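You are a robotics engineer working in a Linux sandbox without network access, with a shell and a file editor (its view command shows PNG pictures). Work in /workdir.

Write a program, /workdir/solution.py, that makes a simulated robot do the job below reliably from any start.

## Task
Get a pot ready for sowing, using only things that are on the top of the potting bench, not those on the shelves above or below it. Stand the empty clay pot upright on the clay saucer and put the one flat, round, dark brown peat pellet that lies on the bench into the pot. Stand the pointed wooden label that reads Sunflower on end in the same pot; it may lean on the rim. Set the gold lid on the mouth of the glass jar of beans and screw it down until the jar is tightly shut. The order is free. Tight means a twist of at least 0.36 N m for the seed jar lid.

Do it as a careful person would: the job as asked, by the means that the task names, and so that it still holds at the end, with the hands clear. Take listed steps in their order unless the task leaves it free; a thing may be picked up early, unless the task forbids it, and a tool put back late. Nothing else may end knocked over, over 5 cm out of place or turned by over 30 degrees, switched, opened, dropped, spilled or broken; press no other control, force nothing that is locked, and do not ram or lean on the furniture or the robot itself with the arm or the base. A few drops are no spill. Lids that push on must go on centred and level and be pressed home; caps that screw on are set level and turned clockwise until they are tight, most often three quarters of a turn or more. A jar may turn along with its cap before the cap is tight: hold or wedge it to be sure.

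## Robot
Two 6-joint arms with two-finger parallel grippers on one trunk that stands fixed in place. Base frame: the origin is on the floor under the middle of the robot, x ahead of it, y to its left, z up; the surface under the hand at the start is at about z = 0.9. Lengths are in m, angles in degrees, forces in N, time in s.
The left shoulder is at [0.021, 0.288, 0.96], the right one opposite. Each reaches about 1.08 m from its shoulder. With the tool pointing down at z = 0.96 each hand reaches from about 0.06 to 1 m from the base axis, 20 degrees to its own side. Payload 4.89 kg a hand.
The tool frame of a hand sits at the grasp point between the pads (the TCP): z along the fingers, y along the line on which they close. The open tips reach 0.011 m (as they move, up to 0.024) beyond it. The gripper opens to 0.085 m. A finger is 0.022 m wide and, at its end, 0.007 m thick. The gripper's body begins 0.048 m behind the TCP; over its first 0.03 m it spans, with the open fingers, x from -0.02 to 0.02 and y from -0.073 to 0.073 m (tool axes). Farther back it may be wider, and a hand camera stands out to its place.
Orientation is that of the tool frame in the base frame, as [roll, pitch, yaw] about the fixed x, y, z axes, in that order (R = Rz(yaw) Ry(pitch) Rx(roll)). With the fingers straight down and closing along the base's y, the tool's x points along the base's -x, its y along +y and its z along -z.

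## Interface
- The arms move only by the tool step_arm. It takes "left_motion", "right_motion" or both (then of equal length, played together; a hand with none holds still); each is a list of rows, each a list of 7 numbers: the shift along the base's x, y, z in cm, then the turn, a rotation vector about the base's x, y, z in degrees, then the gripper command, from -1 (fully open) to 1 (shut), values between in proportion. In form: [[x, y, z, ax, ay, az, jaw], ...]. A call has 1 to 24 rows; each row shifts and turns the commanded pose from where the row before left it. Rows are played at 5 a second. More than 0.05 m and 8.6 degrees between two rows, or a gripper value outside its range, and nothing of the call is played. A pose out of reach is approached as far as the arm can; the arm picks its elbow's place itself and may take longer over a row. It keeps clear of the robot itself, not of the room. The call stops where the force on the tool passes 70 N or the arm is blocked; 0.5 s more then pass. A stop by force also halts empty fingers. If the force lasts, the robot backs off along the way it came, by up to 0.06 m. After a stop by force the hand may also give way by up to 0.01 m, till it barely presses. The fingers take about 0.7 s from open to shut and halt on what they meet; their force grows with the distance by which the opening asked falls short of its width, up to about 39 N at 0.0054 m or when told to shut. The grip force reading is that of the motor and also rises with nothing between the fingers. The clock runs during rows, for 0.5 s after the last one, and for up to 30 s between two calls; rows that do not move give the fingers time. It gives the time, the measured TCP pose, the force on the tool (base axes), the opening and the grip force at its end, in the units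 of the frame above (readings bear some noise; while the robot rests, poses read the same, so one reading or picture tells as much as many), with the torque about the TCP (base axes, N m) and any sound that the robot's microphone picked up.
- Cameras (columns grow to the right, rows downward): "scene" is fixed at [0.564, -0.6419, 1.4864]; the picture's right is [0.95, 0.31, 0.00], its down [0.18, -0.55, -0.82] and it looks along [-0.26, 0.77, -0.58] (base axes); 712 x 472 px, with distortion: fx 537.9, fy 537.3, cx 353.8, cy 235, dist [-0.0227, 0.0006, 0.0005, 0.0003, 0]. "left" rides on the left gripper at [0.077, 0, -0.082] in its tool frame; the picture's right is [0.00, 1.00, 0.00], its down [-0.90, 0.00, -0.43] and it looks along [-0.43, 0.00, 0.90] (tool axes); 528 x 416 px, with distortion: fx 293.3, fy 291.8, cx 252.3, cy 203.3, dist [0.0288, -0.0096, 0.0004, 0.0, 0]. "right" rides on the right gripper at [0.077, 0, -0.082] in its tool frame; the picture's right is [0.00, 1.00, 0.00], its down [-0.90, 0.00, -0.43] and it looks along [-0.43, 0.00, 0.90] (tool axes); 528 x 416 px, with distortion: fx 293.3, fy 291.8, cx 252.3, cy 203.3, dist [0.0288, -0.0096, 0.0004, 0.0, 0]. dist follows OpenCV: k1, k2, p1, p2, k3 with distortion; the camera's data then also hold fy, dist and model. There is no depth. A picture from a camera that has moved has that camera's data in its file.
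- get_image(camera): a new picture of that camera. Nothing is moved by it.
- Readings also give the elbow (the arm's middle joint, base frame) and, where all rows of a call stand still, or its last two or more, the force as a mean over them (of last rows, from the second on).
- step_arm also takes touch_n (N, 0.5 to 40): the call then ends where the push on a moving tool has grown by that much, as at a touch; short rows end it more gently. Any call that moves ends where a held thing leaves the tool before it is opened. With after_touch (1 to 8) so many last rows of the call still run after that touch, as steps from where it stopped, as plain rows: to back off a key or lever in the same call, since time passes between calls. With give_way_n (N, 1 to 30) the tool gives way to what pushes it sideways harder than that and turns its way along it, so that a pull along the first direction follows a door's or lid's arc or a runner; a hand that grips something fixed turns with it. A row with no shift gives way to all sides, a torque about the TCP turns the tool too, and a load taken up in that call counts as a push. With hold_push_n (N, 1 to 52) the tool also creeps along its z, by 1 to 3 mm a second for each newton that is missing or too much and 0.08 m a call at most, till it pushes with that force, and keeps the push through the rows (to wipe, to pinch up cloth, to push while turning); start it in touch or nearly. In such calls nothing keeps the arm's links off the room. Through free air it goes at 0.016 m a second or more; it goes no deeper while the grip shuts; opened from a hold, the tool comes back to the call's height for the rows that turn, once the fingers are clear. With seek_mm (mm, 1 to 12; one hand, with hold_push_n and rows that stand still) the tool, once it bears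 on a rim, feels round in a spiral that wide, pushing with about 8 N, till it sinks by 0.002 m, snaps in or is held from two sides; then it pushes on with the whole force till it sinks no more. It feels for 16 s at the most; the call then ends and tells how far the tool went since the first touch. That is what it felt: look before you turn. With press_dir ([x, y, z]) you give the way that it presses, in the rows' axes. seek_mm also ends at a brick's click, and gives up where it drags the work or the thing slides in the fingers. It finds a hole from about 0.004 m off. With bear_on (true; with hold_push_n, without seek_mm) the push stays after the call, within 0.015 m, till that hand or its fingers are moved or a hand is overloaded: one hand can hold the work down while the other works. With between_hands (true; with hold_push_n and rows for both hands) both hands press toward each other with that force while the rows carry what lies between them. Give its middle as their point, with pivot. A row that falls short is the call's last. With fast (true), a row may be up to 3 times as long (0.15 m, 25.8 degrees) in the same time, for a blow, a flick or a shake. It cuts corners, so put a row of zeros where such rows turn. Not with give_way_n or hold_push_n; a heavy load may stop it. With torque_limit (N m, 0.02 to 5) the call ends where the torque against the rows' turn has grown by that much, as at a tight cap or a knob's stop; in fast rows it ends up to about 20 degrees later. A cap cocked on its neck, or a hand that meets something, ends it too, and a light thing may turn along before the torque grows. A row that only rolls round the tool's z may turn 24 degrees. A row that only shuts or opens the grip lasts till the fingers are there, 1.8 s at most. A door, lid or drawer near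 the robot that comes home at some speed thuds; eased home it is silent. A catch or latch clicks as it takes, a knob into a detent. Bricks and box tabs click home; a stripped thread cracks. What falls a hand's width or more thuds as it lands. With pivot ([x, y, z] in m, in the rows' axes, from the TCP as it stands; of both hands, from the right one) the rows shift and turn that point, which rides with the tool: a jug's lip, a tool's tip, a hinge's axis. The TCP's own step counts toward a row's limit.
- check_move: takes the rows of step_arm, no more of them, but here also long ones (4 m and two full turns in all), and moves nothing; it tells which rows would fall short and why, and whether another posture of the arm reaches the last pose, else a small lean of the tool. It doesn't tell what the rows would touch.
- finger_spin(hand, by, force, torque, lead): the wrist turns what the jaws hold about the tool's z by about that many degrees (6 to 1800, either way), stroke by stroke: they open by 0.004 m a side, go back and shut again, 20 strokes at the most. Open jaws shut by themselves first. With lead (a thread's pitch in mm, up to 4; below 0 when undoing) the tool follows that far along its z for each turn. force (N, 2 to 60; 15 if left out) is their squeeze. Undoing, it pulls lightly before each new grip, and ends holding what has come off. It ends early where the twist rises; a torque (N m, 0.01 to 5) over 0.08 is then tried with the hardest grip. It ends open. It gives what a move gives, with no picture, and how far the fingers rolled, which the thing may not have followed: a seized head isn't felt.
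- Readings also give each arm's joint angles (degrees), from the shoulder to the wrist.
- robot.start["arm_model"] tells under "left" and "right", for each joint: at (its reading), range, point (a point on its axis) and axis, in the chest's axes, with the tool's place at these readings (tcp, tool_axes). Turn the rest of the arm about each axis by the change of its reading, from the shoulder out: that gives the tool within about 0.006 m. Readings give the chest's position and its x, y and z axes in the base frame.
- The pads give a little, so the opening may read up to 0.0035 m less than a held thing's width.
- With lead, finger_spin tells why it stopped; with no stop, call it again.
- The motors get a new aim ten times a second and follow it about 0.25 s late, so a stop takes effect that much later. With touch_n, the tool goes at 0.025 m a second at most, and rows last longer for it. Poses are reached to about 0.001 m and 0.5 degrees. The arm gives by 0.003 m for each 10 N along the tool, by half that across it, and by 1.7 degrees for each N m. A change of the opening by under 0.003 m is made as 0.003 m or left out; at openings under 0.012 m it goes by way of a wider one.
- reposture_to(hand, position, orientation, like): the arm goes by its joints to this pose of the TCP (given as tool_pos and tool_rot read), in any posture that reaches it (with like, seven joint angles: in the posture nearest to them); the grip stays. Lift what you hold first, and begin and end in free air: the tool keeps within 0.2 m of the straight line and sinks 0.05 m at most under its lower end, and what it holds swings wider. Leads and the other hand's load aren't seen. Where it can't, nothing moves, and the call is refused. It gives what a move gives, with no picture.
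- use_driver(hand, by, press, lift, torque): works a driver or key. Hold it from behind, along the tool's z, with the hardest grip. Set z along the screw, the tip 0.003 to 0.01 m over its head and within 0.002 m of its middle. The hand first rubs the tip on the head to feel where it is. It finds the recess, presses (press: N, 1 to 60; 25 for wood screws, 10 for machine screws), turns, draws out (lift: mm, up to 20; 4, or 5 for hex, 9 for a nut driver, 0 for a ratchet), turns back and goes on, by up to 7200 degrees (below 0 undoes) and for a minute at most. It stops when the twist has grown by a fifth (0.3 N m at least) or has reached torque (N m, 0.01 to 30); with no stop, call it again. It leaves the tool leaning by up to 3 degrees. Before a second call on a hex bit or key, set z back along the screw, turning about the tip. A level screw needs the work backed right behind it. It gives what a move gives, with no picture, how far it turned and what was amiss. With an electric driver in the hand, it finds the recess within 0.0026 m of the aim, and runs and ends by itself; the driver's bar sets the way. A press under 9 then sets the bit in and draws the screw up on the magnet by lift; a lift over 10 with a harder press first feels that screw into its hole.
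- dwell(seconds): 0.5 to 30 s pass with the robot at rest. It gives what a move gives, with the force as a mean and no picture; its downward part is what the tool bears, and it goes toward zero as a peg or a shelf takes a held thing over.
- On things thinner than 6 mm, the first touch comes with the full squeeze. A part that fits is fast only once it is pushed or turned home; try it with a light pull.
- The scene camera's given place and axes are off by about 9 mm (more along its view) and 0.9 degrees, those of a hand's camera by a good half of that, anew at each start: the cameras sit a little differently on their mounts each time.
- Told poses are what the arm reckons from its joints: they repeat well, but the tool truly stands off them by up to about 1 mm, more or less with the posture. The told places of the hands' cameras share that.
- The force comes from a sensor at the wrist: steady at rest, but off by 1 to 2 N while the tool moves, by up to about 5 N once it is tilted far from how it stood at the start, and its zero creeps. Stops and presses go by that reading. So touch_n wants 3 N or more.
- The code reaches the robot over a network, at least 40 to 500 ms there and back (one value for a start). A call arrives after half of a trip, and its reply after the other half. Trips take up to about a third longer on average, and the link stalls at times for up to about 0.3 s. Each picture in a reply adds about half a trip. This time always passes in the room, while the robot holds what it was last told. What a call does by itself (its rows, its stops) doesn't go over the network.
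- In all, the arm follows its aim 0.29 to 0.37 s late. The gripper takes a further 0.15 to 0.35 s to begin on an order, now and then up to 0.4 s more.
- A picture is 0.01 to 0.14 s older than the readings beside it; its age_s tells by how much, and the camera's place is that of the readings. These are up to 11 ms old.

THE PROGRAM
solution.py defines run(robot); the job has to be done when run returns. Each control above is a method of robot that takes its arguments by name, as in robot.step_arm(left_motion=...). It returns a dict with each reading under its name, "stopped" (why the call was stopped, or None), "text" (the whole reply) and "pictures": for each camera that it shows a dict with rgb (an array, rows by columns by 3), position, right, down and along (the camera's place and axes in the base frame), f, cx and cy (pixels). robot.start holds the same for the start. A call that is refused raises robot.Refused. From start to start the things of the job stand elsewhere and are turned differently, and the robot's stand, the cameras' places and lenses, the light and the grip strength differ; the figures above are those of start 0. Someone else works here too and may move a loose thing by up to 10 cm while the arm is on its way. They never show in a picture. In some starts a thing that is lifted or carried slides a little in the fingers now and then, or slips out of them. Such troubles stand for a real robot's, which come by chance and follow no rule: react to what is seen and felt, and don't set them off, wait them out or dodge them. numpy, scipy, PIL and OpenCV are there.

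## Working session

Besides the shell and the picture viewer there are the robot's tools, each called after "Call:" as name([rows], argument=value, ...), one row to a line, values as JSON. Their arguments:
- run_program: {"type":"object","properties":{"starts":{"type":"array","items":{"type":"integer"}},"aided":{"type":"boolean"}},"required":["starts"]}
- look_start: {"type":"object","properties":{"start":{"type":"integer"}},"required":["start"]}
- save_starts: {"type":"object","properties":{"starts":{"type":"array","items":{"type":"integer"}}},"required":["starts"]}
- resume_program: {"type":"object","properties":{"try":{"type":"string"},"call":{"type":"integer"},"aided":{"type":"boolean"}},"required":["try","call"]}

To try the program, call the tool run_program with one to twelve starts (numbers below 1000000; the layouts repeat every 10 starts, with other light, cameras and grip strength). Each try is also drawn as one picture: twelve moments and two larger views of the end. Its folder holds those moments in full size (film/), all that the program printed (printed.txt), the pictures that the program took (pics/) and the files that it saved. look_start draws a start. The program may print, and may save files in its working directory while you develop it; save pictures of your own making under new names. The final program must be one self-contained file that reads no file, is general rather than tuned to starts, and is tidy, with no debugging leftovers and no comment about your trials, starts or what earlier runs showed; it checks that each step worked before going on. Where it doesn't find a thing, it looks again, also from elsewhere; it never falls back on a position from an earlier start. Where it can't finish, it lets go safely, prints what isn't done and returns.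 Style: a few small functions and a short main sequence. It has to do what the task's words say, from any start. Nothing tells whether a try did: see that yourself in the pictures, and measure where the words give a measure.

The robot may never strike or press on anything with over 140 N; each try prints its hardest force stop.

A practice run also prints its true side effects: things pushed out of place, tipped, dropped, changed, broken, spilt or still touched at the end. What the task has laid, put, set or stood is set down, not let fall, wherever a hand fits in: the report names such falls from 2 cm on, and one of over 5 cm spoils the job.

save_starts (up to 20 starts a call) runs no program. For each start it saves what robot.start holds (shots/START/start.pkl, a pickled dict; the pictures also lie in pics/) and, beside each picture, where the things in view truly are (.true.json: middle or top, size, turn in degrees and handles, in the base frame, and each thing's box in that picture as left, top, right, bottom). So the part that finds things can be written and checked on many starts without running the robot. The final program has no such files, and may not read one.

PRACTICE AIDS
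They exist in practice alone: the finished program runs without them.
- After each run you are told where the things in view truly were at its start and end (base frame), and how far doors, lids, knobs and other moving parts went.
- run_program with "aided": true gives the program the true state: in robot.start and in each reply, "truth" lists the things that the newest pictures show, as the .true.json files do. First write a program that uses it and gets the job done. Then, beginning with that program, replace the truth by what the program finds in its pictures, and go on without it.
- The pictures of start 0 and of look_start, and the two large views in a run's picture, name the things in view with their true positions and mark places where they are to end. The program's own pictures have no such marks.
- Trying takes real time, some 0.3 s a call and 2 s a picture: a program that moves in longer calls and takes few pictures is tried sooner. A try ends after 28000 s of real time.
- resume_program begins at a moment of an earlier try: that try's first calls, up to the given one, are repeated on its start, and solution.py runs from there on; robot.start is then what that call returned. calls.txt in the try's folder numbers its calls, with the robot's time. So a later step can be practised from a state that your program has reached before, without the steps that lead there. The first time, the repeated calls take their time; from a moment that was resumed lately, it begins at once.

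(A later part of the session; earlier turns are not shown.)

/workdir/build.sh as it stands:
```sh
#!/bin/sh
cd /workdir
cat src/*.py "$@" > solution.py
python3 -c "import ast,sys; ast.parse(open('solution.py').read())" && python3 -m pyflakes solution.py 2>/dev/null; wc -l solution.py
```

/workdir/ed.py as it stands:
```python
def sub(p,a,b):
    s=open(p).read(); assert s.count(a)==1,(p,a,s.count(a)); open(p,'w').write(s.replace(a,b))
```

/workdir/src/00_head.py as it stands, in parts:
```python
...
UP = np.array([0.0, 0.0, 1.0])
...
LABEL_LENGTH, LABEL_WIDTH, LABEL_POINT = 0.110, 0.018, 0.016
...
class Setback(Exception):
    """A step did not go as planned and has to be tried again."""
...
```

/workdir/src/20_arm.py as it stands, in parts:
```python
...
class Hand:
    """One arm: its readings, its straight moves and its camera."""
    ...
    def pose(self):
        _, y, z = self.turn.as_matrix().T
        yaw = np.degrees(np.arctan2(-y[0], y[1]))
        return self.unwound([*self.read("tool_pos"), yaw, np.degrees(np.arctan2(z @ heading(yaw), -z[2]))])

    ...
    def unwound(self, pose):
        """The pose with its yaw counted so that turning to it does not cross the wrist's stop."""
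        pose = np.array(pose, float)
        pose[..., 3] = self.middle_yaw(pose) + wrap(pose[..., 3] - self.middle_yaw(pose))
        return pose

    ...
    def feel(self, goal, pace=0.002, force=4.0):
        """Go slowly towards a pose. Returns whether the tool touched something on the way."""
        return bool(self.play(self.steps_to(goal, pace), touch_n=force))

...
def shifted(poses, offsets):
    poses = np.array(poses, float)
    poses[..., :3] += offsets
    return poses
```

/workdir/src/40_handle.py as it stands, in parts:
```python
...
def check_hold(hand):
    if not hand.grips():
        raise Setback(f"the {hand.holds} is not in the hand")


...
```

```bash
cd /workdir && cat src/40_handle.py src/45_pot.py src/50_jar.py src/90_main.py
```

```text
# ---------------------------------------------------------------- taking and leaving

def grasps_of(name, place):
    """Poses at which the fingers lie round a thing; a label is taken by its edges, with its point towards the camera."""
    point = place[:3] + GRIPS[name].height * UP
    if name == "label":
        return poses_at(point - LABEL_GRIP * heading(place[3]), place[3] + 180 + np.arange(-14, 15, 2))
    return poses_at(point, YAWS)


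def grasp_costs(room, hand, name, place=None, ignore=(), other=None):
    place = room.places[name] if place is None else place
    grasps = grasps_of(name, place)
    ways = np.stack([grasps, at_height(grasps, (grasps[0, 2] + HOVER) / 2), at_height(grasps, HOVER)])
    costs = room.risk(hand, ways, ignore=(name, *RESTS_ON.get(name, ()), *ignore), opening=GRIPS[name].opening, other=other).max(0)
    return grasps, costs + (name == "label") * np.abs(wrap(grasps[:, 3] - place[3] - 180)) / 25


def better_hand(room, name):
    """The hand that has more room to take a thing and to bring it to the saucer."""
    over = poses_at(at_height(room.places["saucer"], HOVER), YAWS)
    hands, costs = (room.right, room.left), np.array([0.0, 0.5])
    for k, hand in enumerate(hands):
        parked = room.other(hand).balls(room.other(hand).home)
        costs[k] += grasp_costs(room, hand, name, other=parked)[1].min() + room.risk(hand, over, other=parked).min()
    hand = hands[room.choose(costs, f"take the {name}")]
    room.park(room.other(hand))
    return hand


def close_on(room, hand, name, depth=0.0):
    """Shut the fingers round a thing, which they must then feel; they may first go down by a further depth."""
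    grip, z = GRIPS[name], hand.asked_place[2] - depth
    if depth and hand.feel(at_height(hand.pose, z), 0.003) and hand.pose[2] > z + 0.005:
        raise Setback(f"the fingers do not get far enough down round the {name}")
    hand.grip(grip.narrowest - 0.005)
    hand.holds, hand.load, hand.origin = name, shifted(grip.balls, -depth * UP), hand.pose
    room.places.pop(name, None)
    check_hold(hand)


def check_hold(hand):
    if not hand.grips():
        raise Setback(f"the {hand.holds} is not in the hand")


def reach_for(room, hand, name, yaw=None):
    """Bring the open fingers round a thing, looking at it again on the way down."""
    hand.grip(OPEN)
    foot = room.places[name][2]
    for z in (HOVER, min(foot + GRIPS[name].height + 0.04, HOVER)):
        locate(room, hand, name, FROM_ABOVE if foot > BENCH else FROM_BEHIND, z)
    grasps, costs = grasp_costs(room, hand, name)
    grasp = grasps[room.choose(costs + awkwardness(room, hand, grasps, name), f"take the {name}")]
    grasp[3] = grasp[3] if yaw is None else yaw
    hand.grip(GRIPS[name].opening)
    room.go(hand, shifted(grasp, 0.028 * UP))
    if name == "label":                    # so thin that the fingertips have to brush the bench
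        hand.glide(shifted(grasp, 0.005 * UP))
        hand.feel(shifted(grasp, -0.004 * UP), 0.001)
    elif hand.feel(grasp, 0.004):
        raise Setback(f"the fingers met something on their way to the {name}")


def lift(hand, height):
    hand.glide(shifted(hand.pose, height * UP), 0.008)
    check_hold(hand)


def release(room, hand, place, opening):
    hand.grip(opening)
    room.places[hand.holds] = np.array(place, float)
    hand.holds, hand.least_span, hand.load = None, 0, np.zeros((0, 4))


def withdraw(hand):
    """Back the empty fingers out of whatever they are round or in."""
    pose = hand.pose
    with suppress(Setback):
        if pose[4] > 20:
            hand.glide(shifted(pose, -0.07 * heading(pose[3]) + 0.004 * UP), 0.015)
        elif pose[2] < HOVER - 0.002:
            hand.glide(at_height(pose, HOVER), 0.015)
    hand.grip(OPEN)


def let_go(room, hand):
    """After a setback: put back what the hand still holds, and leave it open and clear."""
    if hand.holds and hand.grips():
        with suppress(Setback):
            if gap(hand.pose, hand.origin) > 0.01:
                hand.glide(at_height(hand.pose, max(hand.pose[2], HOVER if hand.pose[4] < 20 else 1.09)), 0.008)
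            room.go(hand, shifted(hand.origin, 0.055 * UP), ignore=RESTS_ON.get(hand.holds, ()))
        if hand.grips():
            hand.feel(at_height(hand.pose, hand.origin[2] - 0.005), 0.004)
    if hand.holds:
        room.lost |= {hand.holds}
        release(room, hand, [*hand.pose[:2], BENCH, 0.0], GRIPS[hand.holds].opening)
    elif hand.width > hand.asked_width + 0.002:
        hand.grip(min(hand.width + 0.02, OPEN))
    withdraw(hand)


# ---------------------------------------------------------------- the pot

def flats_yaw(room, hand):
    """The pot grips like a hexagon: turn the fingers round it until they lie on two opposite flats, and let go again."""
    foot = room.places["pot"][2]
    for side in (1, -2, 0):
        close_on(room, hand, "pot")
        width, pose = hand.width, hand.pose
        release(room, hand, [*pose[:2], foot, 0.0], OPEN)
        if width < 0.0715 or not side:
            withdraw(hand)
            return pose[3]
        if side == 1:
            off_flat = np.copysign(30 - np.degrees(np.arccos(min(width / 0.08, 1.0))), hand.middle_yaw(pose) - pose[3])
        hand.glide(pose + [0, 0, 0, side * off_flat, 0])


def inside(top, z, radii):
    """Redness and brightness on level rings in the pot, from a sighting straight down into it."""
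    points = at_height(top.place[:3], z) + np.multiply.outer(radii, heading(np.arange(0.0, 360.0, 3.0)))
    return top.view.sample(top.view.red, points), top.view.sample(top.view.light, points)


def floor_tone(top):
    """How red and bright the pot's floor is."""
    return np.median(sum(inside(top, POT_FLOOR + top_of("pellet"), (0.006, 0.011, 0.014))))


def check_stack(room, hand):
    """Check that the pot stands in the middle of the saucer: its rim shows from above, the saucer's from the side."""
    top = locate(room, hand, "pot", FROM_ABOVE)
    room.empty_floor = room.empty_floor or floor_tone(top)
    poses = poses_at(at_height(top.place, HOVER), YAWS, ahead=-0.02)
    for _ in range(3):
        k = room.choose(room.risk(hand, poses) + awkwardness(room, hand, poses, "pot"), "look at the saucer")
        room.go(hand, poses[k])
        view = look(room, hand)
        view.hide(body("pot", top.place))
        saucer = Sighting(view, "saucer", [*top.place[:2], BENCH, 0.0])
        if saucer.fit > 0.6 and saucer.seen > 0.2 and gap(saucer.place, top.place) < 0.009:
            room.places["saucer"] = saucer.place
            room.settled |= {"pot", "saucer"}
            return
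        poses = poses[np.abs(wrap(poses[:, 3] - poses[k, 3])) > 45]
    raise Setback("the pot does not stand in the middle of the saucer")


def stand_pot(room):
    hand = better_hand(room, "pot")
    reach_for(room, hand, "pot")
    yaws, height = flats_yaw(room, hand) + np.arange(0, 360, 60), GRIPS["pot"].height - POT_DEPTH
    grasps = poses_at(room.places["pot"][:3] + height * UP, yaws)
    costs = room.risk(hand, grasps, ignore=("pot",)) + awkwardness(room, hand, grasps, "pot")
    reach_for(room, hand, "pot", yaws[room.choose(costs, "take the pot")])
    close_on(room, hand, "pot", POT_DEPTH)
    hand.least_span = 0.6 * hand.clay_span()
    lift(hand, 0.033)
    over = poses_at(at_height(room.places["saucer"], hand.pose[2]), YAWS)
    yaws = YAWS[room.risk(hand, over, ignore=("saucer",)) < 5]
    saucer = locate(room, hand, "saucer", (0.0, 0.048), hand.pose[2], yaws if len(yaws) else YAWS).place
    goal = np.r_[saucer[:2], POT_FOOT + height, hand.pose[3], 0.0]
    room.go(hand, at_height(goal, hand.pose[2]), ignore=("saucer",))
    touched = hand.feel(shifted(goal, -0.008 * UP))
    check_hold(hand)
    if not touched:
        raise Setback("the pot did not come to rest")
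    release(room, hand, [*hand.pose[:2], POT_FOOT, 0.0], OPEN)
    withdraw(hand)
    check_stack(room, hand)


def look_into_pot(room, hand, z=HOVER):
    """A sighting straight down into the pot, which has to be still on the saucer."""
    top = locate(room, hand, "pot", FROM_ABOVE, z)
    if gap(top.place, room.places["saucer"]) > 0.012:
        room.settled -= {"pot", "saucer"}
        raise Setback("the pot is no longer where it was stood")
    return top


def check_contents(room, hand, name):
    """Check that the pellet darkens the pot's floor, or that the pale label runs from its middle to one side only."""
    room.lost |= {name}
    if name == "pellet":
        there = floor_tone(look_into_pot(room, hand)) < room.empty_floor - 0.3
    else:
        red, light = inside(look_into_pot(room, hand, HOVER + 0.03), POT_FOOT + top_of("pot"), (0.022, 0.03))
        there = all(0.05 < share < 0.18 for share in np.mean((red < 0.2) & (light > -1.0), axis=1))
    if not there:
        raise Setback(f"the {name} is not in the pot")
    room.lost -= {name}
    room.settled |= {name}


def drop_pellet(room):
    hand = better_hand(room, "pellet")
    reach_for(room, hand, "pellet")
    close_on(room, hand, "pellet")
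    lift(hand, 0.02)
    pot = look_into_pot(room, hand).place
    overs = poses_at(at_height(pot, HOVER), YAWS)
    costs = room.risk(hand, np.stack([overs, at_height(overs, IN_POT_Z)]), ignore=("pot", "saucer")).max(0)
    over = overs[room.choose(costs + awkwardness(room, hand, overs, "pot"), "put the pellet into the pot")]
    room.go(hand, over)
    hand.feel(at_height(over, IN_POT_Z), 0.004, 3.0)
    check_hold(hand)
    if hand.pose[2] > IN_POT_Z + 0.003:
        raise Setback("the pellet does not go into the pot")
    release(room, hand, [*pot[:2], POT_FLOOR, 0.0], 0.0445)
    hand.grip(0.038)                       # any wider, the fingers would draw the pot up with them
    withdraw(hand)
    check_contents(room, hand, "pellet")


def draw_label_clear(room, hand):
    """Pinch a label that lies too near other things with the corners of the leaning fingers, and draw it to a freer place."""
    label, opening = locate(room, hand, "label").place, GRIPS["label"].opening
    pinches = np.array([[*label[:3] + along * heading(label[3]), label[3] + turn, tilt]
                        for along in (-0.045, 0.0, 0.032) for turn in (0, 180) for tilt in (-45, -30, 30, 45)])
    axes = tool_axes(pinches)
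    pinches[:, :3] -= tip_reach(opening) * axes[..., 2] + FINGER_WIDTH / 2 * np.sign(pinches[:, 4:]) * axes[..., 0]
    pulls, costs = 0.07 * heading(YAWS[::3]), []
    for pull in pulls:
        ways = np.stack([shifted(pinches, offset) for offset in (0.03 * UP, 0.0, pull / 2, pull, pull + 0.03 * UP)])
        free = min(room.from_things(body("label", label) + share * pull, ("label",)).min() for share in (0.25, 0.5, 0.75, 1.0))
        costs.append(room.risk(hand, ways, ignore=("label",), opening=opening).max(0) + np.abs(pinches[:, 4]) / 200
                     + grasp_costs(room, hand, "label", shifted(label, pull))[1].min() + np.clip(1 - free / 0.01, 0, 5))
    pull, pinch = divmod(room.choose(np.concatenate(costs), "draw the label clear"), len(pinches))
    hand.grip(opening)
    room.go(hand, shifted(pinches[pinch], 0.03 * UP))
    hand.feel(shifted(pinches[pinch], -0.004 * UP))
    hand.grip(0.0)
    hand.glide(shifted(hand.pose, pulls[pull] + 0.002 * UP), 0.008)
    hand.grip(opening)
    hand.glide(shifted(hand.pose, 0.03 * UP))
    room.places["label"] = shifted(label, pulls[pull])


def at_front(room, hand, beyond, z, y):
    """A free pose near y that faces away from the bench, so far beyond its front edge."""
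    spots = np.array([[room.front - beyond, side, z, 180.0, 0.0] for side in np.arange(-0.36, 0.37, 0.02)])
    costs = room.risk(hand, np.stack([spots, at_height(spots, HOVER)]), opening=0.05).max(0)
    costs += np.abs(spots[:, 1] - y) / 2 + np.abs(hand.unwound(spots)[:, 3] - hand.pose[3]) / 1500
    return spots[room.choose(costs, "go to the bench's edge")]


def feel_front(room, hand):
    """Find the bench's front edge by a light touch of the fingertips."""
    hand.grip(GRIPS["label"].opening)
    above = at_front(room, hand, 0.035, BENCH + 0.04, room.places["label"][1])
    room.go(hand, above)
    beside = at_height(above, BENCH + 0.012)
    if hand.feel(beside, 0.003):
        room.front -= 0.03
        raise Setback("the bench reaches farther out than it looked")
    if not hand.feel(shifted(beside, [0.12, 0.0, 0.0])):
        raise Setback("the bench's edge is not to be felt")
    room.front = hand.pose[0] + FINGER_WIDTH / 2
    hand.glide(shifted(hand.pose, [-0.005, 0.0, 0.0]))
    withdraw(hand)


def take_label(room, hand):
    """Fingertips alone hold the thin label badly: lay its blunt end over the bench's edge, and take it deeper there."""
    feel_front(room, hand)
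    reach_for(room, hand, "label")
    close_on(room, hand, "label")
    lift(hand, 0.008)
    spot = at_front(room, hand, FINGER_WIDTH / 2 + 0.005, hand.pose[2], hand.pose[1])
    room.go(hand, spot)
    laid = at_height(spot, BENCH + GRIPS["label"].height)
    hand.glide(shifted(laid, 0.005 * UP), 0.004)           # any lower, fingers that lost hold would tip it off the bench
    release(room, hand, [spot[0] + LABEL_GRIP, spot[1], BENCH, 0.0], 0.05)
    hand.glide(laid)
    close_on(room, hand, "label", LABEL_DEPTH)
    lift(hand, LABEL_DEPTH + 0.012)


def stand_label(room):
    if min(grasp_costs(room, hand, "label", ignore=("arm",))[1].min() for hand in (room.left, room.right)) >= 10:
        room.park(room.left)
        draw_label_clear(room, room.right)
    hand = better_hand(room, "label")
    pot = look_into_pot(room, hand).place
    ends = poses_at(at_height(pot, POT_FLOOR + top_of("pellet")), YAWS, LABEL_TILT, -0.003)
    ends[:, :3] -= tool_axes(ends) @ LABEL_TIP
    ways = np.stack([shifted(ends, offset) for offset in (0.0, 0.075 * UP, -0.07 * heading(YAWS))])
    take_label(room, hand)
    costs = room.risk(hand, ways, ignore=("pot", "saucer", "pellet")).max(0) + (wrap(YAWS - hand.middle_yaw(pot)) / 200)**2
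    end = ends[room.choose(costs + awkwardness(room, hand, ends, "pot"), "stand the label in the pot")]
    room.go(hand, shifted(end, 0.078 * UP))
    hand.feel(shifted(end, -0.004 * UP), 0.005, 3.0)
    if hand.pose[2] > end[2] + 0.03:
        check_hold(hand)
        raise Setback("the label does not go into the pot")
    release(room, hand, at_height(shifted([*pot[:3], 0.0], 0.03 * heading(end[3])), POT_FLOOR + top_of("pellet")), 0.04)
    withdraw(hand)
    check_contents(room, hand, "label")


# ---------------------------------------------------------------- the jar

def screwing_plans(room):
    """Ways to shut the jar: their cost, the hand that turns, its yaw at the start of a stroke, and the other hand's pose."""
    jar, plans = room.places["jar"], []
    turns = np.stack([poses_at(at_height(jar, z), YAWS) for z in (SEATED_Z - PITCH, HOVER)])
    looks = poses_at(at_height(jar, HOVER), YAWS, *FROM_ABOVE)
    holds = np.vstack([poses_at(at_height(jar, z), YAWS, tilt, -0.01) for tilt, z in JAR_HOLDS])
    ways = np.stack([shifted(holds, -back * heading(holds[:, 3])) for back in (0.0, 0.035, 0.07)])
    for turner in (room.left, room.right):
        holder = room.other(turner)
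        costs = room.risk(holder, ways, ignore=("arm", "jar"), opening=OPEN).max(0) + 0.3 * (turner is room.right)
        costs += (wrap(holds[:, 3] - holder.middle_yaw(jar)) / 250)**2
        for k in np.argsort(costs)[:30]:
            held = holder.balls(holds[k], 0.058)
            risks = room.risk(turner, turns, ignore=("jar", "lid"), opening=0.068, other=held).max(0)
            strokes = np.max([np.roll(risks, back) for back in range(STROKE // 10 + 1)], axis=0)
            besides = grasp_costs(room, turner, "lid", other=held)[1].min() + room.risk(turner, looks, other=held).min()
            plans.append((costs[k] + strokes.min() + besides, turner, YAWS[strokes.argmin()], holds[k]))
    return plans


def plan_screwing(room):
    plans = screwing_plans(room)
    return plans[room.choose(np.array([plan[0] for plan in plans]), "hold the jar")][1:]


def hold_jar(room, holder, hold):
    """Take the jar from the side while the other hand watches from above. Returns where the jar then stands."""
    watcher, planned = room.other(holder), room.places["jar"]
    looks = poses_at(at_height(planned, HOVER), YAWS, *FROM_ABOVE)
    costs = np.max([room.risk(watcher, looks, other=holder.balls(shifted(hold, -back * heading(hold[3])))) for back in (0.0, 0.07)], axis=0)
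    post = looks[room.choose(costs + awkwardness(room, watcher, looks, "jar"), "watch the jar")]
    room.go(watcher, post)
    room.go(holder, shifted(hold, -0.07 * heading(hold[3])))
    sighting = notice(room, look(room, watcher), "jar")
    if not sighting or gap(sighting.place, planned) > 0.008:
        raise Setback("the jar is not where it was")
    if holder.feel(shifted(hold, sighting.place[:3] - planned[:3]), 0.005, 5.0):
        raise Setback("the fingers met something on their way round the jar")
    if not 0.054 < holder.grip(0.048) < 0.063:
        raise Setback("the jar is not in the hand")
    held = Sighting(look(room, watcher), "jar", sighting.place)
    if held.fit > 0.7 and held.seen > 0.3 and gap(held.place, sighting.place) < 0.004:
        room.places["jar"] = held.place
    return room.places["jar"]


def seat_lid(hand, seat):
    """Lower the lid over the jar's mouth, feeling round for it if the lid comes to lie on the rim."""
    hand.feel(shifted(seat, -0.005 * UP), 0.001)
    if hand.pose[2] > SEATED_Z + 0.003 and hand.grips():
        hand.play(np.zeros((5, 6)), hold_push_n=8, seek_mm=5)
    check_hold(hand)
    if abs(hand.pose[2] - SEATED_Z) > 0.003:
        raise Setback("the lid does not sit on the jar")
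    hand.grip(0.068)
    hand.glide(at_height(hand.pose, SEATED_Z))


def stroke(hand, idle_force, idle_torque):
    """Grip the lid, turn it clockwise by one stroke or until it is tight, and turn the open fingers back. Returns the twist."""
    hand.grip(0.0)
    turned = twist = most = 0.0
    while turned < STROKE and most < TIGHT and (most < FIRM or twist == most):          # a firm twist that falls: something slips
        step = min(STROKE - turned, np.clip((TIGHT - most) / 0.04, 2.0, 12.0))
        aside = 0.0002 * (hand.read("contact_force") - idle_force)[:2]          # giving way finds the jar's axis
        hand.play([[*aside, -step / 360 * PITCH, 0, 0, 0], [0, 0, 0, 0, 0, -step], np.zeros(6), np.zeros(6)])
        turned, twist = turned + step, hand.read("ft_torque")[2] - idle_torque
        most = max(most, twist)
    hand.grip(0.068)
    hand.play([[0, 0, 0, 0, 0, turned / 6]] * 6)
    return most


def screw_down(room, hand, idle):
    """Turn the lid until it is tight. One that neither gets tight nor holds against a light pull stays in the hand."""
    twists = [0.0]
    while len(twists) < 10 and twists[-1] < TIGHT and min(twists[-2:]) < FIRM:
        twists.append(stroke(hand, *idle))
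    if twists[-1] < FIRM:
        hand.grip(0.0)
        if not hand.feel(at_height(hand.pose, HOVER), force=6.0):
            raise Setback("the lid does not take hold on the jar")
    release(room, hand, at_height(room.places["jar"], SEATED_Z - GRIPS["lid"].height), 0.068)
    if twists[-1] < FIRM:
        raise Setback("the lid does not get tight")
    print(f"The lid is tight at {twists[-1]:.2f} N m.")


def shut_jar(room):
    turner = plan_screwing(room)[0]
    room.park(room.other(turner))
    locate(room, turner, "jar", FROM_ABOVE)
    turner, yaw, hold = plan_screwing(room)
    holder = room.other(turner)
    if gap(holder.pose, hold) < 0.15:
        room.park(holder)
    seat = np.r_[hold_jar(room, holder, hold)[:2], SEATED_Z, yaw, 0.0]
    reach_for(room, turner, "lid")
    close_on(room, turner, "lid")
    lift(turner, 0.02)
    room.go(turner, at_height(seat, HOVER))
    idle = turner.read("contact_force"), turner.read("ft_torque")[2]
    seat_lid(turner, seat)
    screw_down(room, turner, idle)
    withdraw(turner)
    holder.grip(OPEN)
    withdraw(holder)
    room.settled |= {"lid", "jar"}


def shut_jar_early(room):
    """Shut the jar first if the pot would be more in the way on the saucer than where it stands."""
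    pot, costs = room.places["pot"], []
    for room.places["pot"] in (at_height(room.places["saucer"], POT_FOOT), pot):
        costs.append(min(plan[0] for plan in screwing_plans(room)))
    if costs[0] > costs[1] + 0.15:
        locate(room, better_hand(room, "pot"), "pot")
        shut_jar(room)


# ---------------------------------------------------------------- the job

# The thing that each step puts in its place, the step, what else it needs, and what has to be in place before it.
STEPS = (
    ("lid", shut_jar_early, ("jar", "pot", "saucer"), ()),
    ("pot", stand_pot, ("saucer",), ()),
    ("pellet", drop_pellet, ("pot",), ("pot",)),
    ("lid", shut_jar, ("jar",), ()),
    ("label", stand_label, ("pot",), ("pot", "pellet")),
)


def prepare(room, names):
    """Find the things that are missing, looking first into the pot, and see that both cameras are calibrated."""
    for name in room.lost.intersection(names, ("pellet", "label")):
        room.places[name] = at_height(room.places["pot"], POT_FLOOR)
        with suppress(Setback):
            room.park(room.left)
            check_contents(room, room.right, name)
    if room.lost.intersection(names) or not room.front:
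        search(room, sorted(room.lost))
    for name in room.lost.intersection(names):
        raise Setback(f"the {name} was not found")
    for hand, targets in ((room.left, ("lid", "saucer", "pellet")), (room.right, ("label", "saucer", "pellet"))):
        if not hand.calibrated:
            calibrate(room, hand, targets)


def attempt(room, name, step, needs):
    """Do one step, and leave both hands empty and clear if it goes wrong."""
    try:
        prepare(room, (name, *needs))
        if name not in room.settled:
            step(room)
    except (Setback, room.robot.Refused) as setback:
        print(f"Setback: {setback}")
        room.setbacks += 1
        for hand in sorted((room.left, room.right), key=lambda hand: hand.pose[4]):
            with suppress(room.robot.Refused):
                let_go(room, hand)


def run(robot):
    room = Room(robot)
    for name, step, needs, after in STEPS * 4:
        for _ in range(2):
            if name not in room.settled and room.settled.issuperset(after):
                attempt(room, name, step, needs)
    for hand in (room.left, room.right):
        with suppress(Setback, robot.Refused):
            room.park(hand)
    undone = sorted({name for name, *_ in STEPS} - room.settled)
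    print(f"Not in place: {', '.join(undone)}." if undone else "Done.")
```

```bash
cd /workdir && cp -r src src_ctx7 && python3 - <<'E'
from ed import sub
sub('src/45_pot.py', '''    costs += np.abs(spots[:, 1] - y) / 2 + np.abs(hand.unwound(spots)[:, 3] - hand.pose[3]) / 1500
    return spots''', '''    costs += np.abs(spots[:, 1] - y) / 2 + np.abs(hand.unwound(spots)[:, 3] - hand.pose[3]) / 1500
    if "label" in room.places and room.places["label"][0] < room.front + LABEL_LENGTH / 2 + 0.01:      # it may jut out
        costs += 5.0 * (np.abs(spots[:, 1] - room.places["label"][1]) < 0.09)
    return spots''')
sub('src/45_pot.py', '''    hand.feel(shifted(end, -0.004 * UP), 0.005, 3.0)
    if hand.pose[2] > end[2] + 0.03:
        check_hold(hand)
        raise Setback("the label does not go into the pot")
''', '''    for _ in range(2):                     # so light a touch may be no more than the sensor's noise
        hand.feel(shifted(end, -0.004 * UP), 0.005, 3.0)
        if hand.pose[2] < end[2] + 0.03:
            break
    else:
        check_hold(hand)
        raise Setback("the label does not go into the pot")
''')
E
cat exp/debug.py; ls exp
```

```text
# ---- development only
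import pickle, time, traceback
_N = {'clay pot': 'pot', 'clay saucer': 'saucer', 'peat pellet': 'pellet', 'plant label': 'label', 'seed jar': 'jar', 'seed jar lid': 'lid'}
_T, _LOG, _SHOTS, _ST = {}, [], [], {'n': 0, 'depth': 0, 'room': None}
np.set_printoptions(precision=4, suppress=True, linewidth=220)
def _log(*a): _LOG.append('  ' * _ST['depth'] + ' '.join(str(v) for v in a))
def _truth(r):
    for t in r.get('truth', []):
        if t['name'] in _N and 0.8 < t['centre'][2] < 1.3 and abs(t['centre'][1]) < 0.65:
            n = _N[t['name']]; new = (*t['centre'][:2], t['foot_top_z'][0], t['yaw'], t['tilt'])
            if n in _T and new != _T[n]: _log('   *', n, new)
            _T[n] = new
class _Proxy:
    def __init__(s, robot): s.r, s.start, s.Refused = robot, robot.start, robot.Refused; _truth(robot.start)
    def step_arm(s, **k):
        r = s.r.step_arm(**k); _ST['n'] += 1
        side = 'left' if 'left_motion' in k else 'right'; rows = k[side + '_motion']
        extra = [l[:150] for l in r['text'].split('\n') if 'heard' in l or 'since the first' in l or 'short' in l]
        h = Hand(s, side); h.reply = r
        c = _ST.get(side); c = (np.array(s.start[side + '_tool_pos']) if c is None else c) + np.sum(rows, 0)[:3] / 100
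        dev = (1000 * (h.pose[:3] - c)).round(1); _ST[side] = h.pose[:3] if r['stopped'] or len(k) > 2 else c
        _log(f"#{_ST['n']} t{r['t']:.0f} {side[0]} n{len(rows)}", {a: b for a, b in k.items() if 'motion' not in a} or '', h.pose[:3], h.pose[3:].round(1), 'w', r[side + '_grip_width'], 'F', r[side + '_contact_force'], 'Tz', r[side + '_ft_torque'][2], (r['stopped'] or '')[:130], *extra)
        _truth(r); return r
    def check_move(s, **k):
        r = s.r.check_move(**k); _ST['n'] += 1
        if 'short' in r['text']: _log(f"#{_ST['n']} CHECK", r['text'][-200:])
        return r
    def get_image(s, **k):
        r = s.r.get_image(**k); _ST['n'] += 1; _log(f"#{_ST['n']} image {len(_SHOTS)}"); _truth(r)
        h = getattr(_ST['room'], k['camera']); p = dict(r['pictures'][h.side]); p['rgb'] = cv2.imencode('.png', p['rgb'])[1]
        _SHOTS.append(dict(side=h.side, pos=h.read('tool_pos'), rot=h.read('tool_rot'), width=h.width, load=h.load, other=(lambda o: (o.read('tool_pos'), o.read('tool_rot'), o.width))(_ST['room'].other(h)), mount=h.mount, pic=p, truth=dict(_T), places=dict(_ST['room'].places), tag=_ST.get('tag')))
        return r
def _trace(name):
    f = globals()[name]
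    def g(*a, **k):
        _log('>', name, *[v for v in a if isinstance(v, (str, tuple, list))]); _ST['depth'] += 1; old = _ST.get('tag'); _ST['tag'] = name + ':' + ','.join(v for v in a if isinstance(v, str))
        try:
            out = f(*a, **k)
            if isinstance(out, Sighting):
                t = _T.get(out.name)
                _log('= seen', out.name, out.place, f'fit {out.fit:.2f} seen {out.seen:.2f}', 'err', None if t is None else (1000 * (out.place[:2] - t[:2])).round(1))
            elif name in ("stroke", "plan_screwing", "flats_yaw"): _log('=', out)
            elif name == 'search': _log('=', a[0].front, a[0].places)
            elif name == 'feel_front': _log('= front', a[0].front)
            elif name == 'calibrate': _log('=', a[1].mount)
            return out
        except Setback as e:
            _log('! Setback', e); raise
        finally: _ST['depth'] -= 1; _ST['tag'] = old
    globals()[name] = g
for _n in 'search notice locate calibrate reach_for close_on release let_go flats_yaw check_stack check_contents feel_front take_label draw_label_clear stroke look_into_pot stand_pot drop_pellet stand_label plan_screwing hold_jar seat_lid screw_down shut_jar'.split():
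    if _n in globals(): _trace(_n)
STEPS = tuple((s[0], globals()[[n for n in ('shut_jar_early', 'shut_jar', 'stand_pot', 'drop_pellet', 'stand_label') if n == s[1].__name__][0]], *s[2:]) for s in STEPS)
_init = Room.__init__
def _init2(s, robot): _init(s, robot); _ST['room'] = s
Room.__init__ = _init2
_run = run
def run(robot):
    t0 = time.time()
    try: _run(_Proxy(robot))
    except Exception: print(traceback.format_exc()[-900:])
    finally:
        open('log.txt', 'w').write('\n'.join(_LOG)); pickle.dump(_SHOTS, open('shots.pkl', 'wb'))
        print('calls', _ST['n'], 'pics', len(_SHOTS), 'real', round(time.time() - t0), 'cpu', round(time.process_time()))
base.py
debug.py
e1.py
e2.py
e3.py
e4.py
e5.py
e6.py
e7.py
e8.py
e9.py
p_brush.py
p_depth.py
p_draw.py
p_shelf.py
```

```bash
cd /workdir && cat > exp/p_retry.py <<'E'

_feel = Hand.feel
_cnt = [0]
def _feel2(self, goal, pace=0.002, force=4.0):
    if pace == 0.005 and force == 3.0 and _cnt[0] < 2:
        _cnt[0] += 1
        return True
    return _feel(self, goal, pace, force)
Hand.feel = _feel2
E
./build.sh exp/debug.py exp/p_retry.py
```

```text
1366 solution.py
```

Call:
run_program(starts=[108,63,55], aided=true)

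```text
start 108: the program ran to its end; ended at 648 s after 464 calls; force stops 0; side effects: none; picture: runs/035_start108/film.png
truly, at the start (base frame, m): clay pot middle [0.44, -0.197, 0.937], turned 122.0 degrees; clay saucer middle [0.643, -0.198, 0.907], turned -9.0 degrees; peat pellet middle [0.595, -0.066, 0.904], turned -96.0 degrees; plant label middle [0.535, -0.239, 0.901], turned -82.0 degrees; seed jar middle [0.71, 0.093, 0.944], turned 107.0 degrees; seed jar lid middle [0.5, 0.25, 0.906], turned -180.0 degrees; peat pellet middle [0.824, 0.108, 1.364], turned -90.0 degrees; heat mat dial middle [0.762, 0.258, 0.94], turned to -60.0 degrees (shut -60.0, open 60.0); peat pellet middle [0.832, 0.059, 1.364], turned -94.0 degrees; peat pellet middle [0.822, 0.011, 1.364], turned -92.0 degrees; peat pellet middle [0.876, 0.108, 1.364], turned -89.0 degrees; seedling tray middle [0.51, 0.47, 0.934], turned -180.0 degrees; peat pellet middle [0.881, 0.059, 1.364], turned -93.0 degrees; heat mat middle [0.78, 0.398, 0.916], turned -90.0 degrees; peat pellet middle [0.875, 0.011, 1.364], turned -93.0 degrees
truly, at the end (base frame, m): clay pot middle [0.64, -0.197, 0.942], turned 139.0 degrees; clay saucer middle [0.643, -0.198, 0.907], turned -9.0 degrees; peat pellet middle [0.639, -0.197, 0.915], turned -101.0 degrees; plant label middle [0.652, -0.202, 0.96], turned -32.0 degrees; seed jar middle [0.71, 0.094, 0.944], turned 110.0 degrees; garden trowel middle [0.528, -0.38, 0.913], turned -172.0 degrees; seedling tray middle [0.51, 0.47, 0.934], turned -180.0 degrees; seed pouch middle [0.48, -0.58, 0.901], its own corners [[0.517, -0.512, 0.9], [0.432, -0.519, 0.9], [0.443, -0.648, 0.9], [0.528, -0.641, 0.9]], 100% lying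 open; hand brush middle [0.57, -0.67, 0.939], turned -180.0 degrees
truly, parts that move: heat mat dial turns from -60 (shut) to 60 (open) degrees: -60 at the start, -60 to -60 on the way, -60 at the end
Setback: the right camera could not be set by the label
The lid is tight at 0.56 N m.
Setback: the label does not go into the pot
Done.
calls 464 pics 66 real 1030 cpu 46

start 63: the program ran to its end; ended at 750 s after 484 calls; force stops 0; side effects: none; picture: runs/035_start63/film.png
truly, at the start (base frame, m): clay pot middle [0.414, -0.109, 0.937], turned 147.0 degrees; clay saucer middle [0.633, -0.019, 0.907], turned -17.0 degrees; peat pellet middle [0.482, -0.212, 0.904], turned -131.0 degrees; plant label middle [0.574, -0.244, 0.901], turned -110.0 degrees; seed jar middle [0.485, 0.026, 0.944], turned -142.0 degrees; garden trowel middle [0.527, -0.381, 0.913], turned -172.0 degrees; bag sealer press arm middle [0.754, -0.55, 1.065], turned to -32.0 degrees (shut -32.0, open 0.0); spider plant middle [0.839, -0.173, 0.975], turned 180.0 degrees; seed jar lid middle [0.5, 0.25, 0.906], turned 180.0 degrees; bag sealer middle [0.76, -0.49, 0.945], turned 180.0 degrees; seed pouch middle [0.48, -0.58, 0.901], its own corners [[0.516, -0.512, 0.9], [0.432, -0.519, 0.9], [0.443, -0.649, 0.9], [0.528, -0.641, 0.9]], 100% lying open
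truly, at the end (base frame, m): clay pot middle [0.633, -0.02, 0.942], turned 140.0 degrees; clay saucer middle [0.633, -0.019, 0.907], turned -17.0 degrees; plant label middle [0.643, -0.014, 0.959], turned 24.0 degrees; seed jar middle [0.485, 0.026, 0.944], turned -139.0 degrees; garden trowel middle [0.527, -0.381, 0.913], turned -172.0 degrees; seedling tray middle [0.51, 0.47, 0.934], turned 180.0 degrees; seed pouch middle [0.48, -0.58, 0.901], its own corners [[0.516, -0.512, 0.9], [0.432, -0.519, 0.9], [0.443, -0.649, 0.9], [0.528, -0.641, 0.9]], 100% lying open; hand brush middle [0.569, -0.67, 0.939], turned 180.0 degrees; seed jar lid middle [0.485, 0.026, 0.985], turned 171.0 degrees
truly, parts that move: bag sealer press arm turns from -32 (shut) to 0 (open) degrees: -32 at the start, -32 to -32 on the way, -32 at the end; heat mat dial turns from -60 (shut) to 60 (open) degrees: -60 at the start, -60 to -60 on the way, -60 at the end
The lid is tight at 0.63 N m.
Setback: the label does not go into the pot
Done.
calls 484 pics 70 real 1146 cpu 49

start 55: the program ran to its end; ended at 707 s after 478 calls; force stops 0; side effects: none; picture: runs/035_start55/film.png
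truly, at the start (base frame, m): clay pot middle [0.394, -0.115, 0.937], turned -115.0 degrees; clay saucer middle [0.592, -0.043, 0.907], turned 3.0 degrees; peat pellet middle [0.467, 0.079, 0.904], turned -149.0 degrees; plant label middle [0.388, -0.222, 0.901], turned 136.0 degrees; seed jar middle [0.559, 0.086, 0.944], turned 109.0 degrees; seed jar lid middle [0.45, 0.25, 0.906], turned 180.0 degrees; garden trowel middle [0.477, -0.381, 0.913], turned -172.0 degrees; heat mat dial middle [0.712, 0.258, 0.94], turned to -60.0 degrees (shut -60.0, open 60.0); seedling tray middle [0.46, 0.47, 0.934], turned 180.0 degrees
truly, at the end (base frame, m): clay pot middle [0.593, -0.042, 0.942], turned -170.0 degrees; clay saucer middle [0.592, -0.043, 0.907], turned 3.0 degrees; peat pellet middle [0.594, -0.042, 0.915], turned -150.0 degrees; plant label middle [0.605, -0.041, 0.958], turned 5.0 degrees; seed jar middle [0.56, 0.086, 0.944], turned 105.0 degrees; garden trowel middle [0.477, -0.381, 0.913], turned -172.0 degrees; seedling tray middle [0.46, 0.47, 0.934], turned 180.0 degrees; seed chest thyme drawer middle [0.314, -0.722, 1.158], slid to 0.0 (shut 0.0, open 0.125); seed pouch middle [0.43, -0.58, 0.901], its own corners [[0.466, -0.512, 0.9], [0.382, -0.519, 0.9], [0.393, -0.649, 0.9], [0.478, -0.641, 0.9]], 100% lying open; seed chest cosmos drawer middle [0.314, -0.722, 1.23], slid to -0.0 (shut 0.0, open 0.125); seed chest radish drawer middle [0.418, -0.722, 1.158], slid to 0.0 (shut 0.0, open 0.125); seed chest chili drawer middle [0.418, -0.722, 1.23], slid to 0.0 (shut 0.0, open 0.125); seed packet middle [0.314, -0.752, 1.151], turned 179.0 degrees; seed chest marigold drawer middle [0.418, -0.722, 1.302], slid to -0.0 (shut 0.0, open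 0.125); seed packet middle [0.418, -0.752, 1.145], turned -180.0 degrees; seed packet middle [0.418, -0.752, 1.217], turned -180.0 degrees
truly, parts that move: heat mat dial turns from -60 (shut) to 60 (open) degrees: -60 at the start, -60 to -60 on the way, -60 at the end; seed chest thyme drawer slides from 0 (shut) to 125 (open) mm: 0 at the start, 0 to 0 on the way, 0 at the end; seed chest cosmos drawer slides from 0 (shut) to 125 (open) mm: -0 at the start, -0 to -0 on the way, -0 at the end; seed chest radish drawer slides from 0 (shut) to 125 (open) mm: 0 at the start, 0 to 0 on the way, 0 at the end; seed chest chili drawer slides from 0 (shut) to 125 (open) mm: 0 at the start, 0 to 0 on the way, 0 at the end; seed chest marigold drawer slides from 0 (shut) to 125 (open) mm: -0 at the start, -0 to -0 on the way, -0 at the end; bag sealer press arm turns from -32 (shut) to 0 (open) degrees: -32 at the start, -32 to -32 on the way, -32 at the end; seed chest cornflower drawer slides from 0 (shut) to 125 (open) mm: 0 at the start, 0 to 0 on the way, 0 at the end
Setback: the right camera could not be set by the label
The lid is tight at 0.55 N m.
Setback: the label does not go into the pot
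Done.
calls 478 pics 77 real 1081 cpu 49
```

```bash
cd /workdir; for r in 035_start108 035_start55; do echo == $r; grep -n "calibrate" runs/$r/log.txt | head; awk '/> calibrate/{c++} c==2{print} /could not be set/{exit}' runs/$r/log.txt | cut -c1-200 | head -60; done
```

```text
== 035_start108
21:> calibrate ('lid', 'saucer', 'pellet')
58:> calibrate ('label', 'saucer', 'pellet')
83:> calibrate ('label', 'saucer', 'pellet')
> calibrate ('label', 'saucer', 'pellet')
  #61 t77 l n3  [0.4332 0.2456 1.1254] [21.9  0.2] w 0.0853 F [0.3, -0.2, -0.3] Tz -0.01 
  #63 t78 l n2  [0.3918 0.3064 1.1338] [13.9  0.2] w 0.0853 F [-0.2, -0.3, 0.0] Tz -0.02 
  #65 t80 l n3  [0.3413 0.4001 1.1622] [0.1 0.1] w 0.0853 F [-0.1, -0.6, -0.4] Tz -0.01 
  > locate label
    #67 t83 r n7  [ 0.5317 -0.2445  1.0223] [ 0.  -0.1] w 0.0853 F [0.0, 0.1, -0.7] Tz -0.01 
       * pot (0.472, -0.244, 0.9, 121.0, 0)
    #68 image 15
       * pot (0.495, -0.277, 0.9, 125.0, 0)
    > notice label
    #70 t88 r n13  [ 0.532  -0.2641  1.1022] [-90.   0.] w 0.0853 F [0.6, -0.4, -1.0] Tz -0.03 
    #71 image 16
    > notice label
      = seen label [ 0.5298 -0.2373  0.9    97.8864] fit 0.99 seen 1.00 err [-5.2  1.7]
    #73 t90 r n2  [ 0.5301 -0.2364  1.023 ] [-89.9   0.1] w 0.0853 F [-0.6, 0.3, -0.4] Tz -0.01 
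    #74 image 17
    > notice label
      = seen label [ 0.5295 -0.2356  0.9    97.8189] fit 0.97 seen 1.00 err [-5.5  3.4]
    = seen label [ 0.5295 -0.2356  0.9    97.8189] fit 0.97 seen 1.00 err [-5.5  3.4]
  #76 t95 r n14  [ 0.5302 -0.235   1.0231] [10.1  0. ] w 0.0853 F [0.2, 0.1, 0.0] Tz -0.01 
  #77 image 18
  > notice label
  ! Setback the right camera could not be set by the label
== 035_start55
39:> calibrate ('lid', 'saucer', 'pellet')
75:> calibrate ('label', 'saucer', 'pellet')
91:> calibrate ('label', 'saucer', 'pellet')
> calibrate ('label', 'saucer', 'pellet')
  #86 t125 l n3  [0.4343 0.2728 1.0866] [-15.2   0.1] w 0.0853 F [0.1, -0.1, -0.3] Tz -0.01 
  #88 t127 l n3  [0.3827 0.3397 1.1296] [-1.6  0.4] w 0.0853 F [0.1, -0.7, 0.2] Tz 0.02 
  #90 t129 l n2  [0.3405 0.4003 1.1592] [ 0.1 -0. ] w 0.0853 F [-0.5, -0.5, 0.4] Tz 0.0 
  > locate label
    #92 t131 r n6  [ 0.3889 -0.2098  1.0227] [ 0.  -0.2] w 0.0853 F [-0.3, -1.0, -0.2] Tz -0.01 
    #93 image 23
    > notice label
      = seen label [  0.3887  -0.2195   0.9    316.2547] fit 1.00 seen 1.00 err [0.7 2.5]
    = seen label [  0.3887  -0.2195   0.9    316.2547] fit 1.00 seen 1.00 err [0.7 2.5]
  #95 t134 r n2  [ 0.3893 -0.2191  1.0224] [10.1  0. ] w 0.0853 F [0.7, -0.1, -0.3] Tz -0.02 
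  #96 image 24
  > notice label
  ! Setback the right camera could not be set by the label
```

```bash
cd /workdir && ./build.sh && cp solution.py final_v2.py && grep -n -i "debug\|truth\|start [0-9]\|pickle\|open(" solution.py
```

```text
1291 solution.py
```

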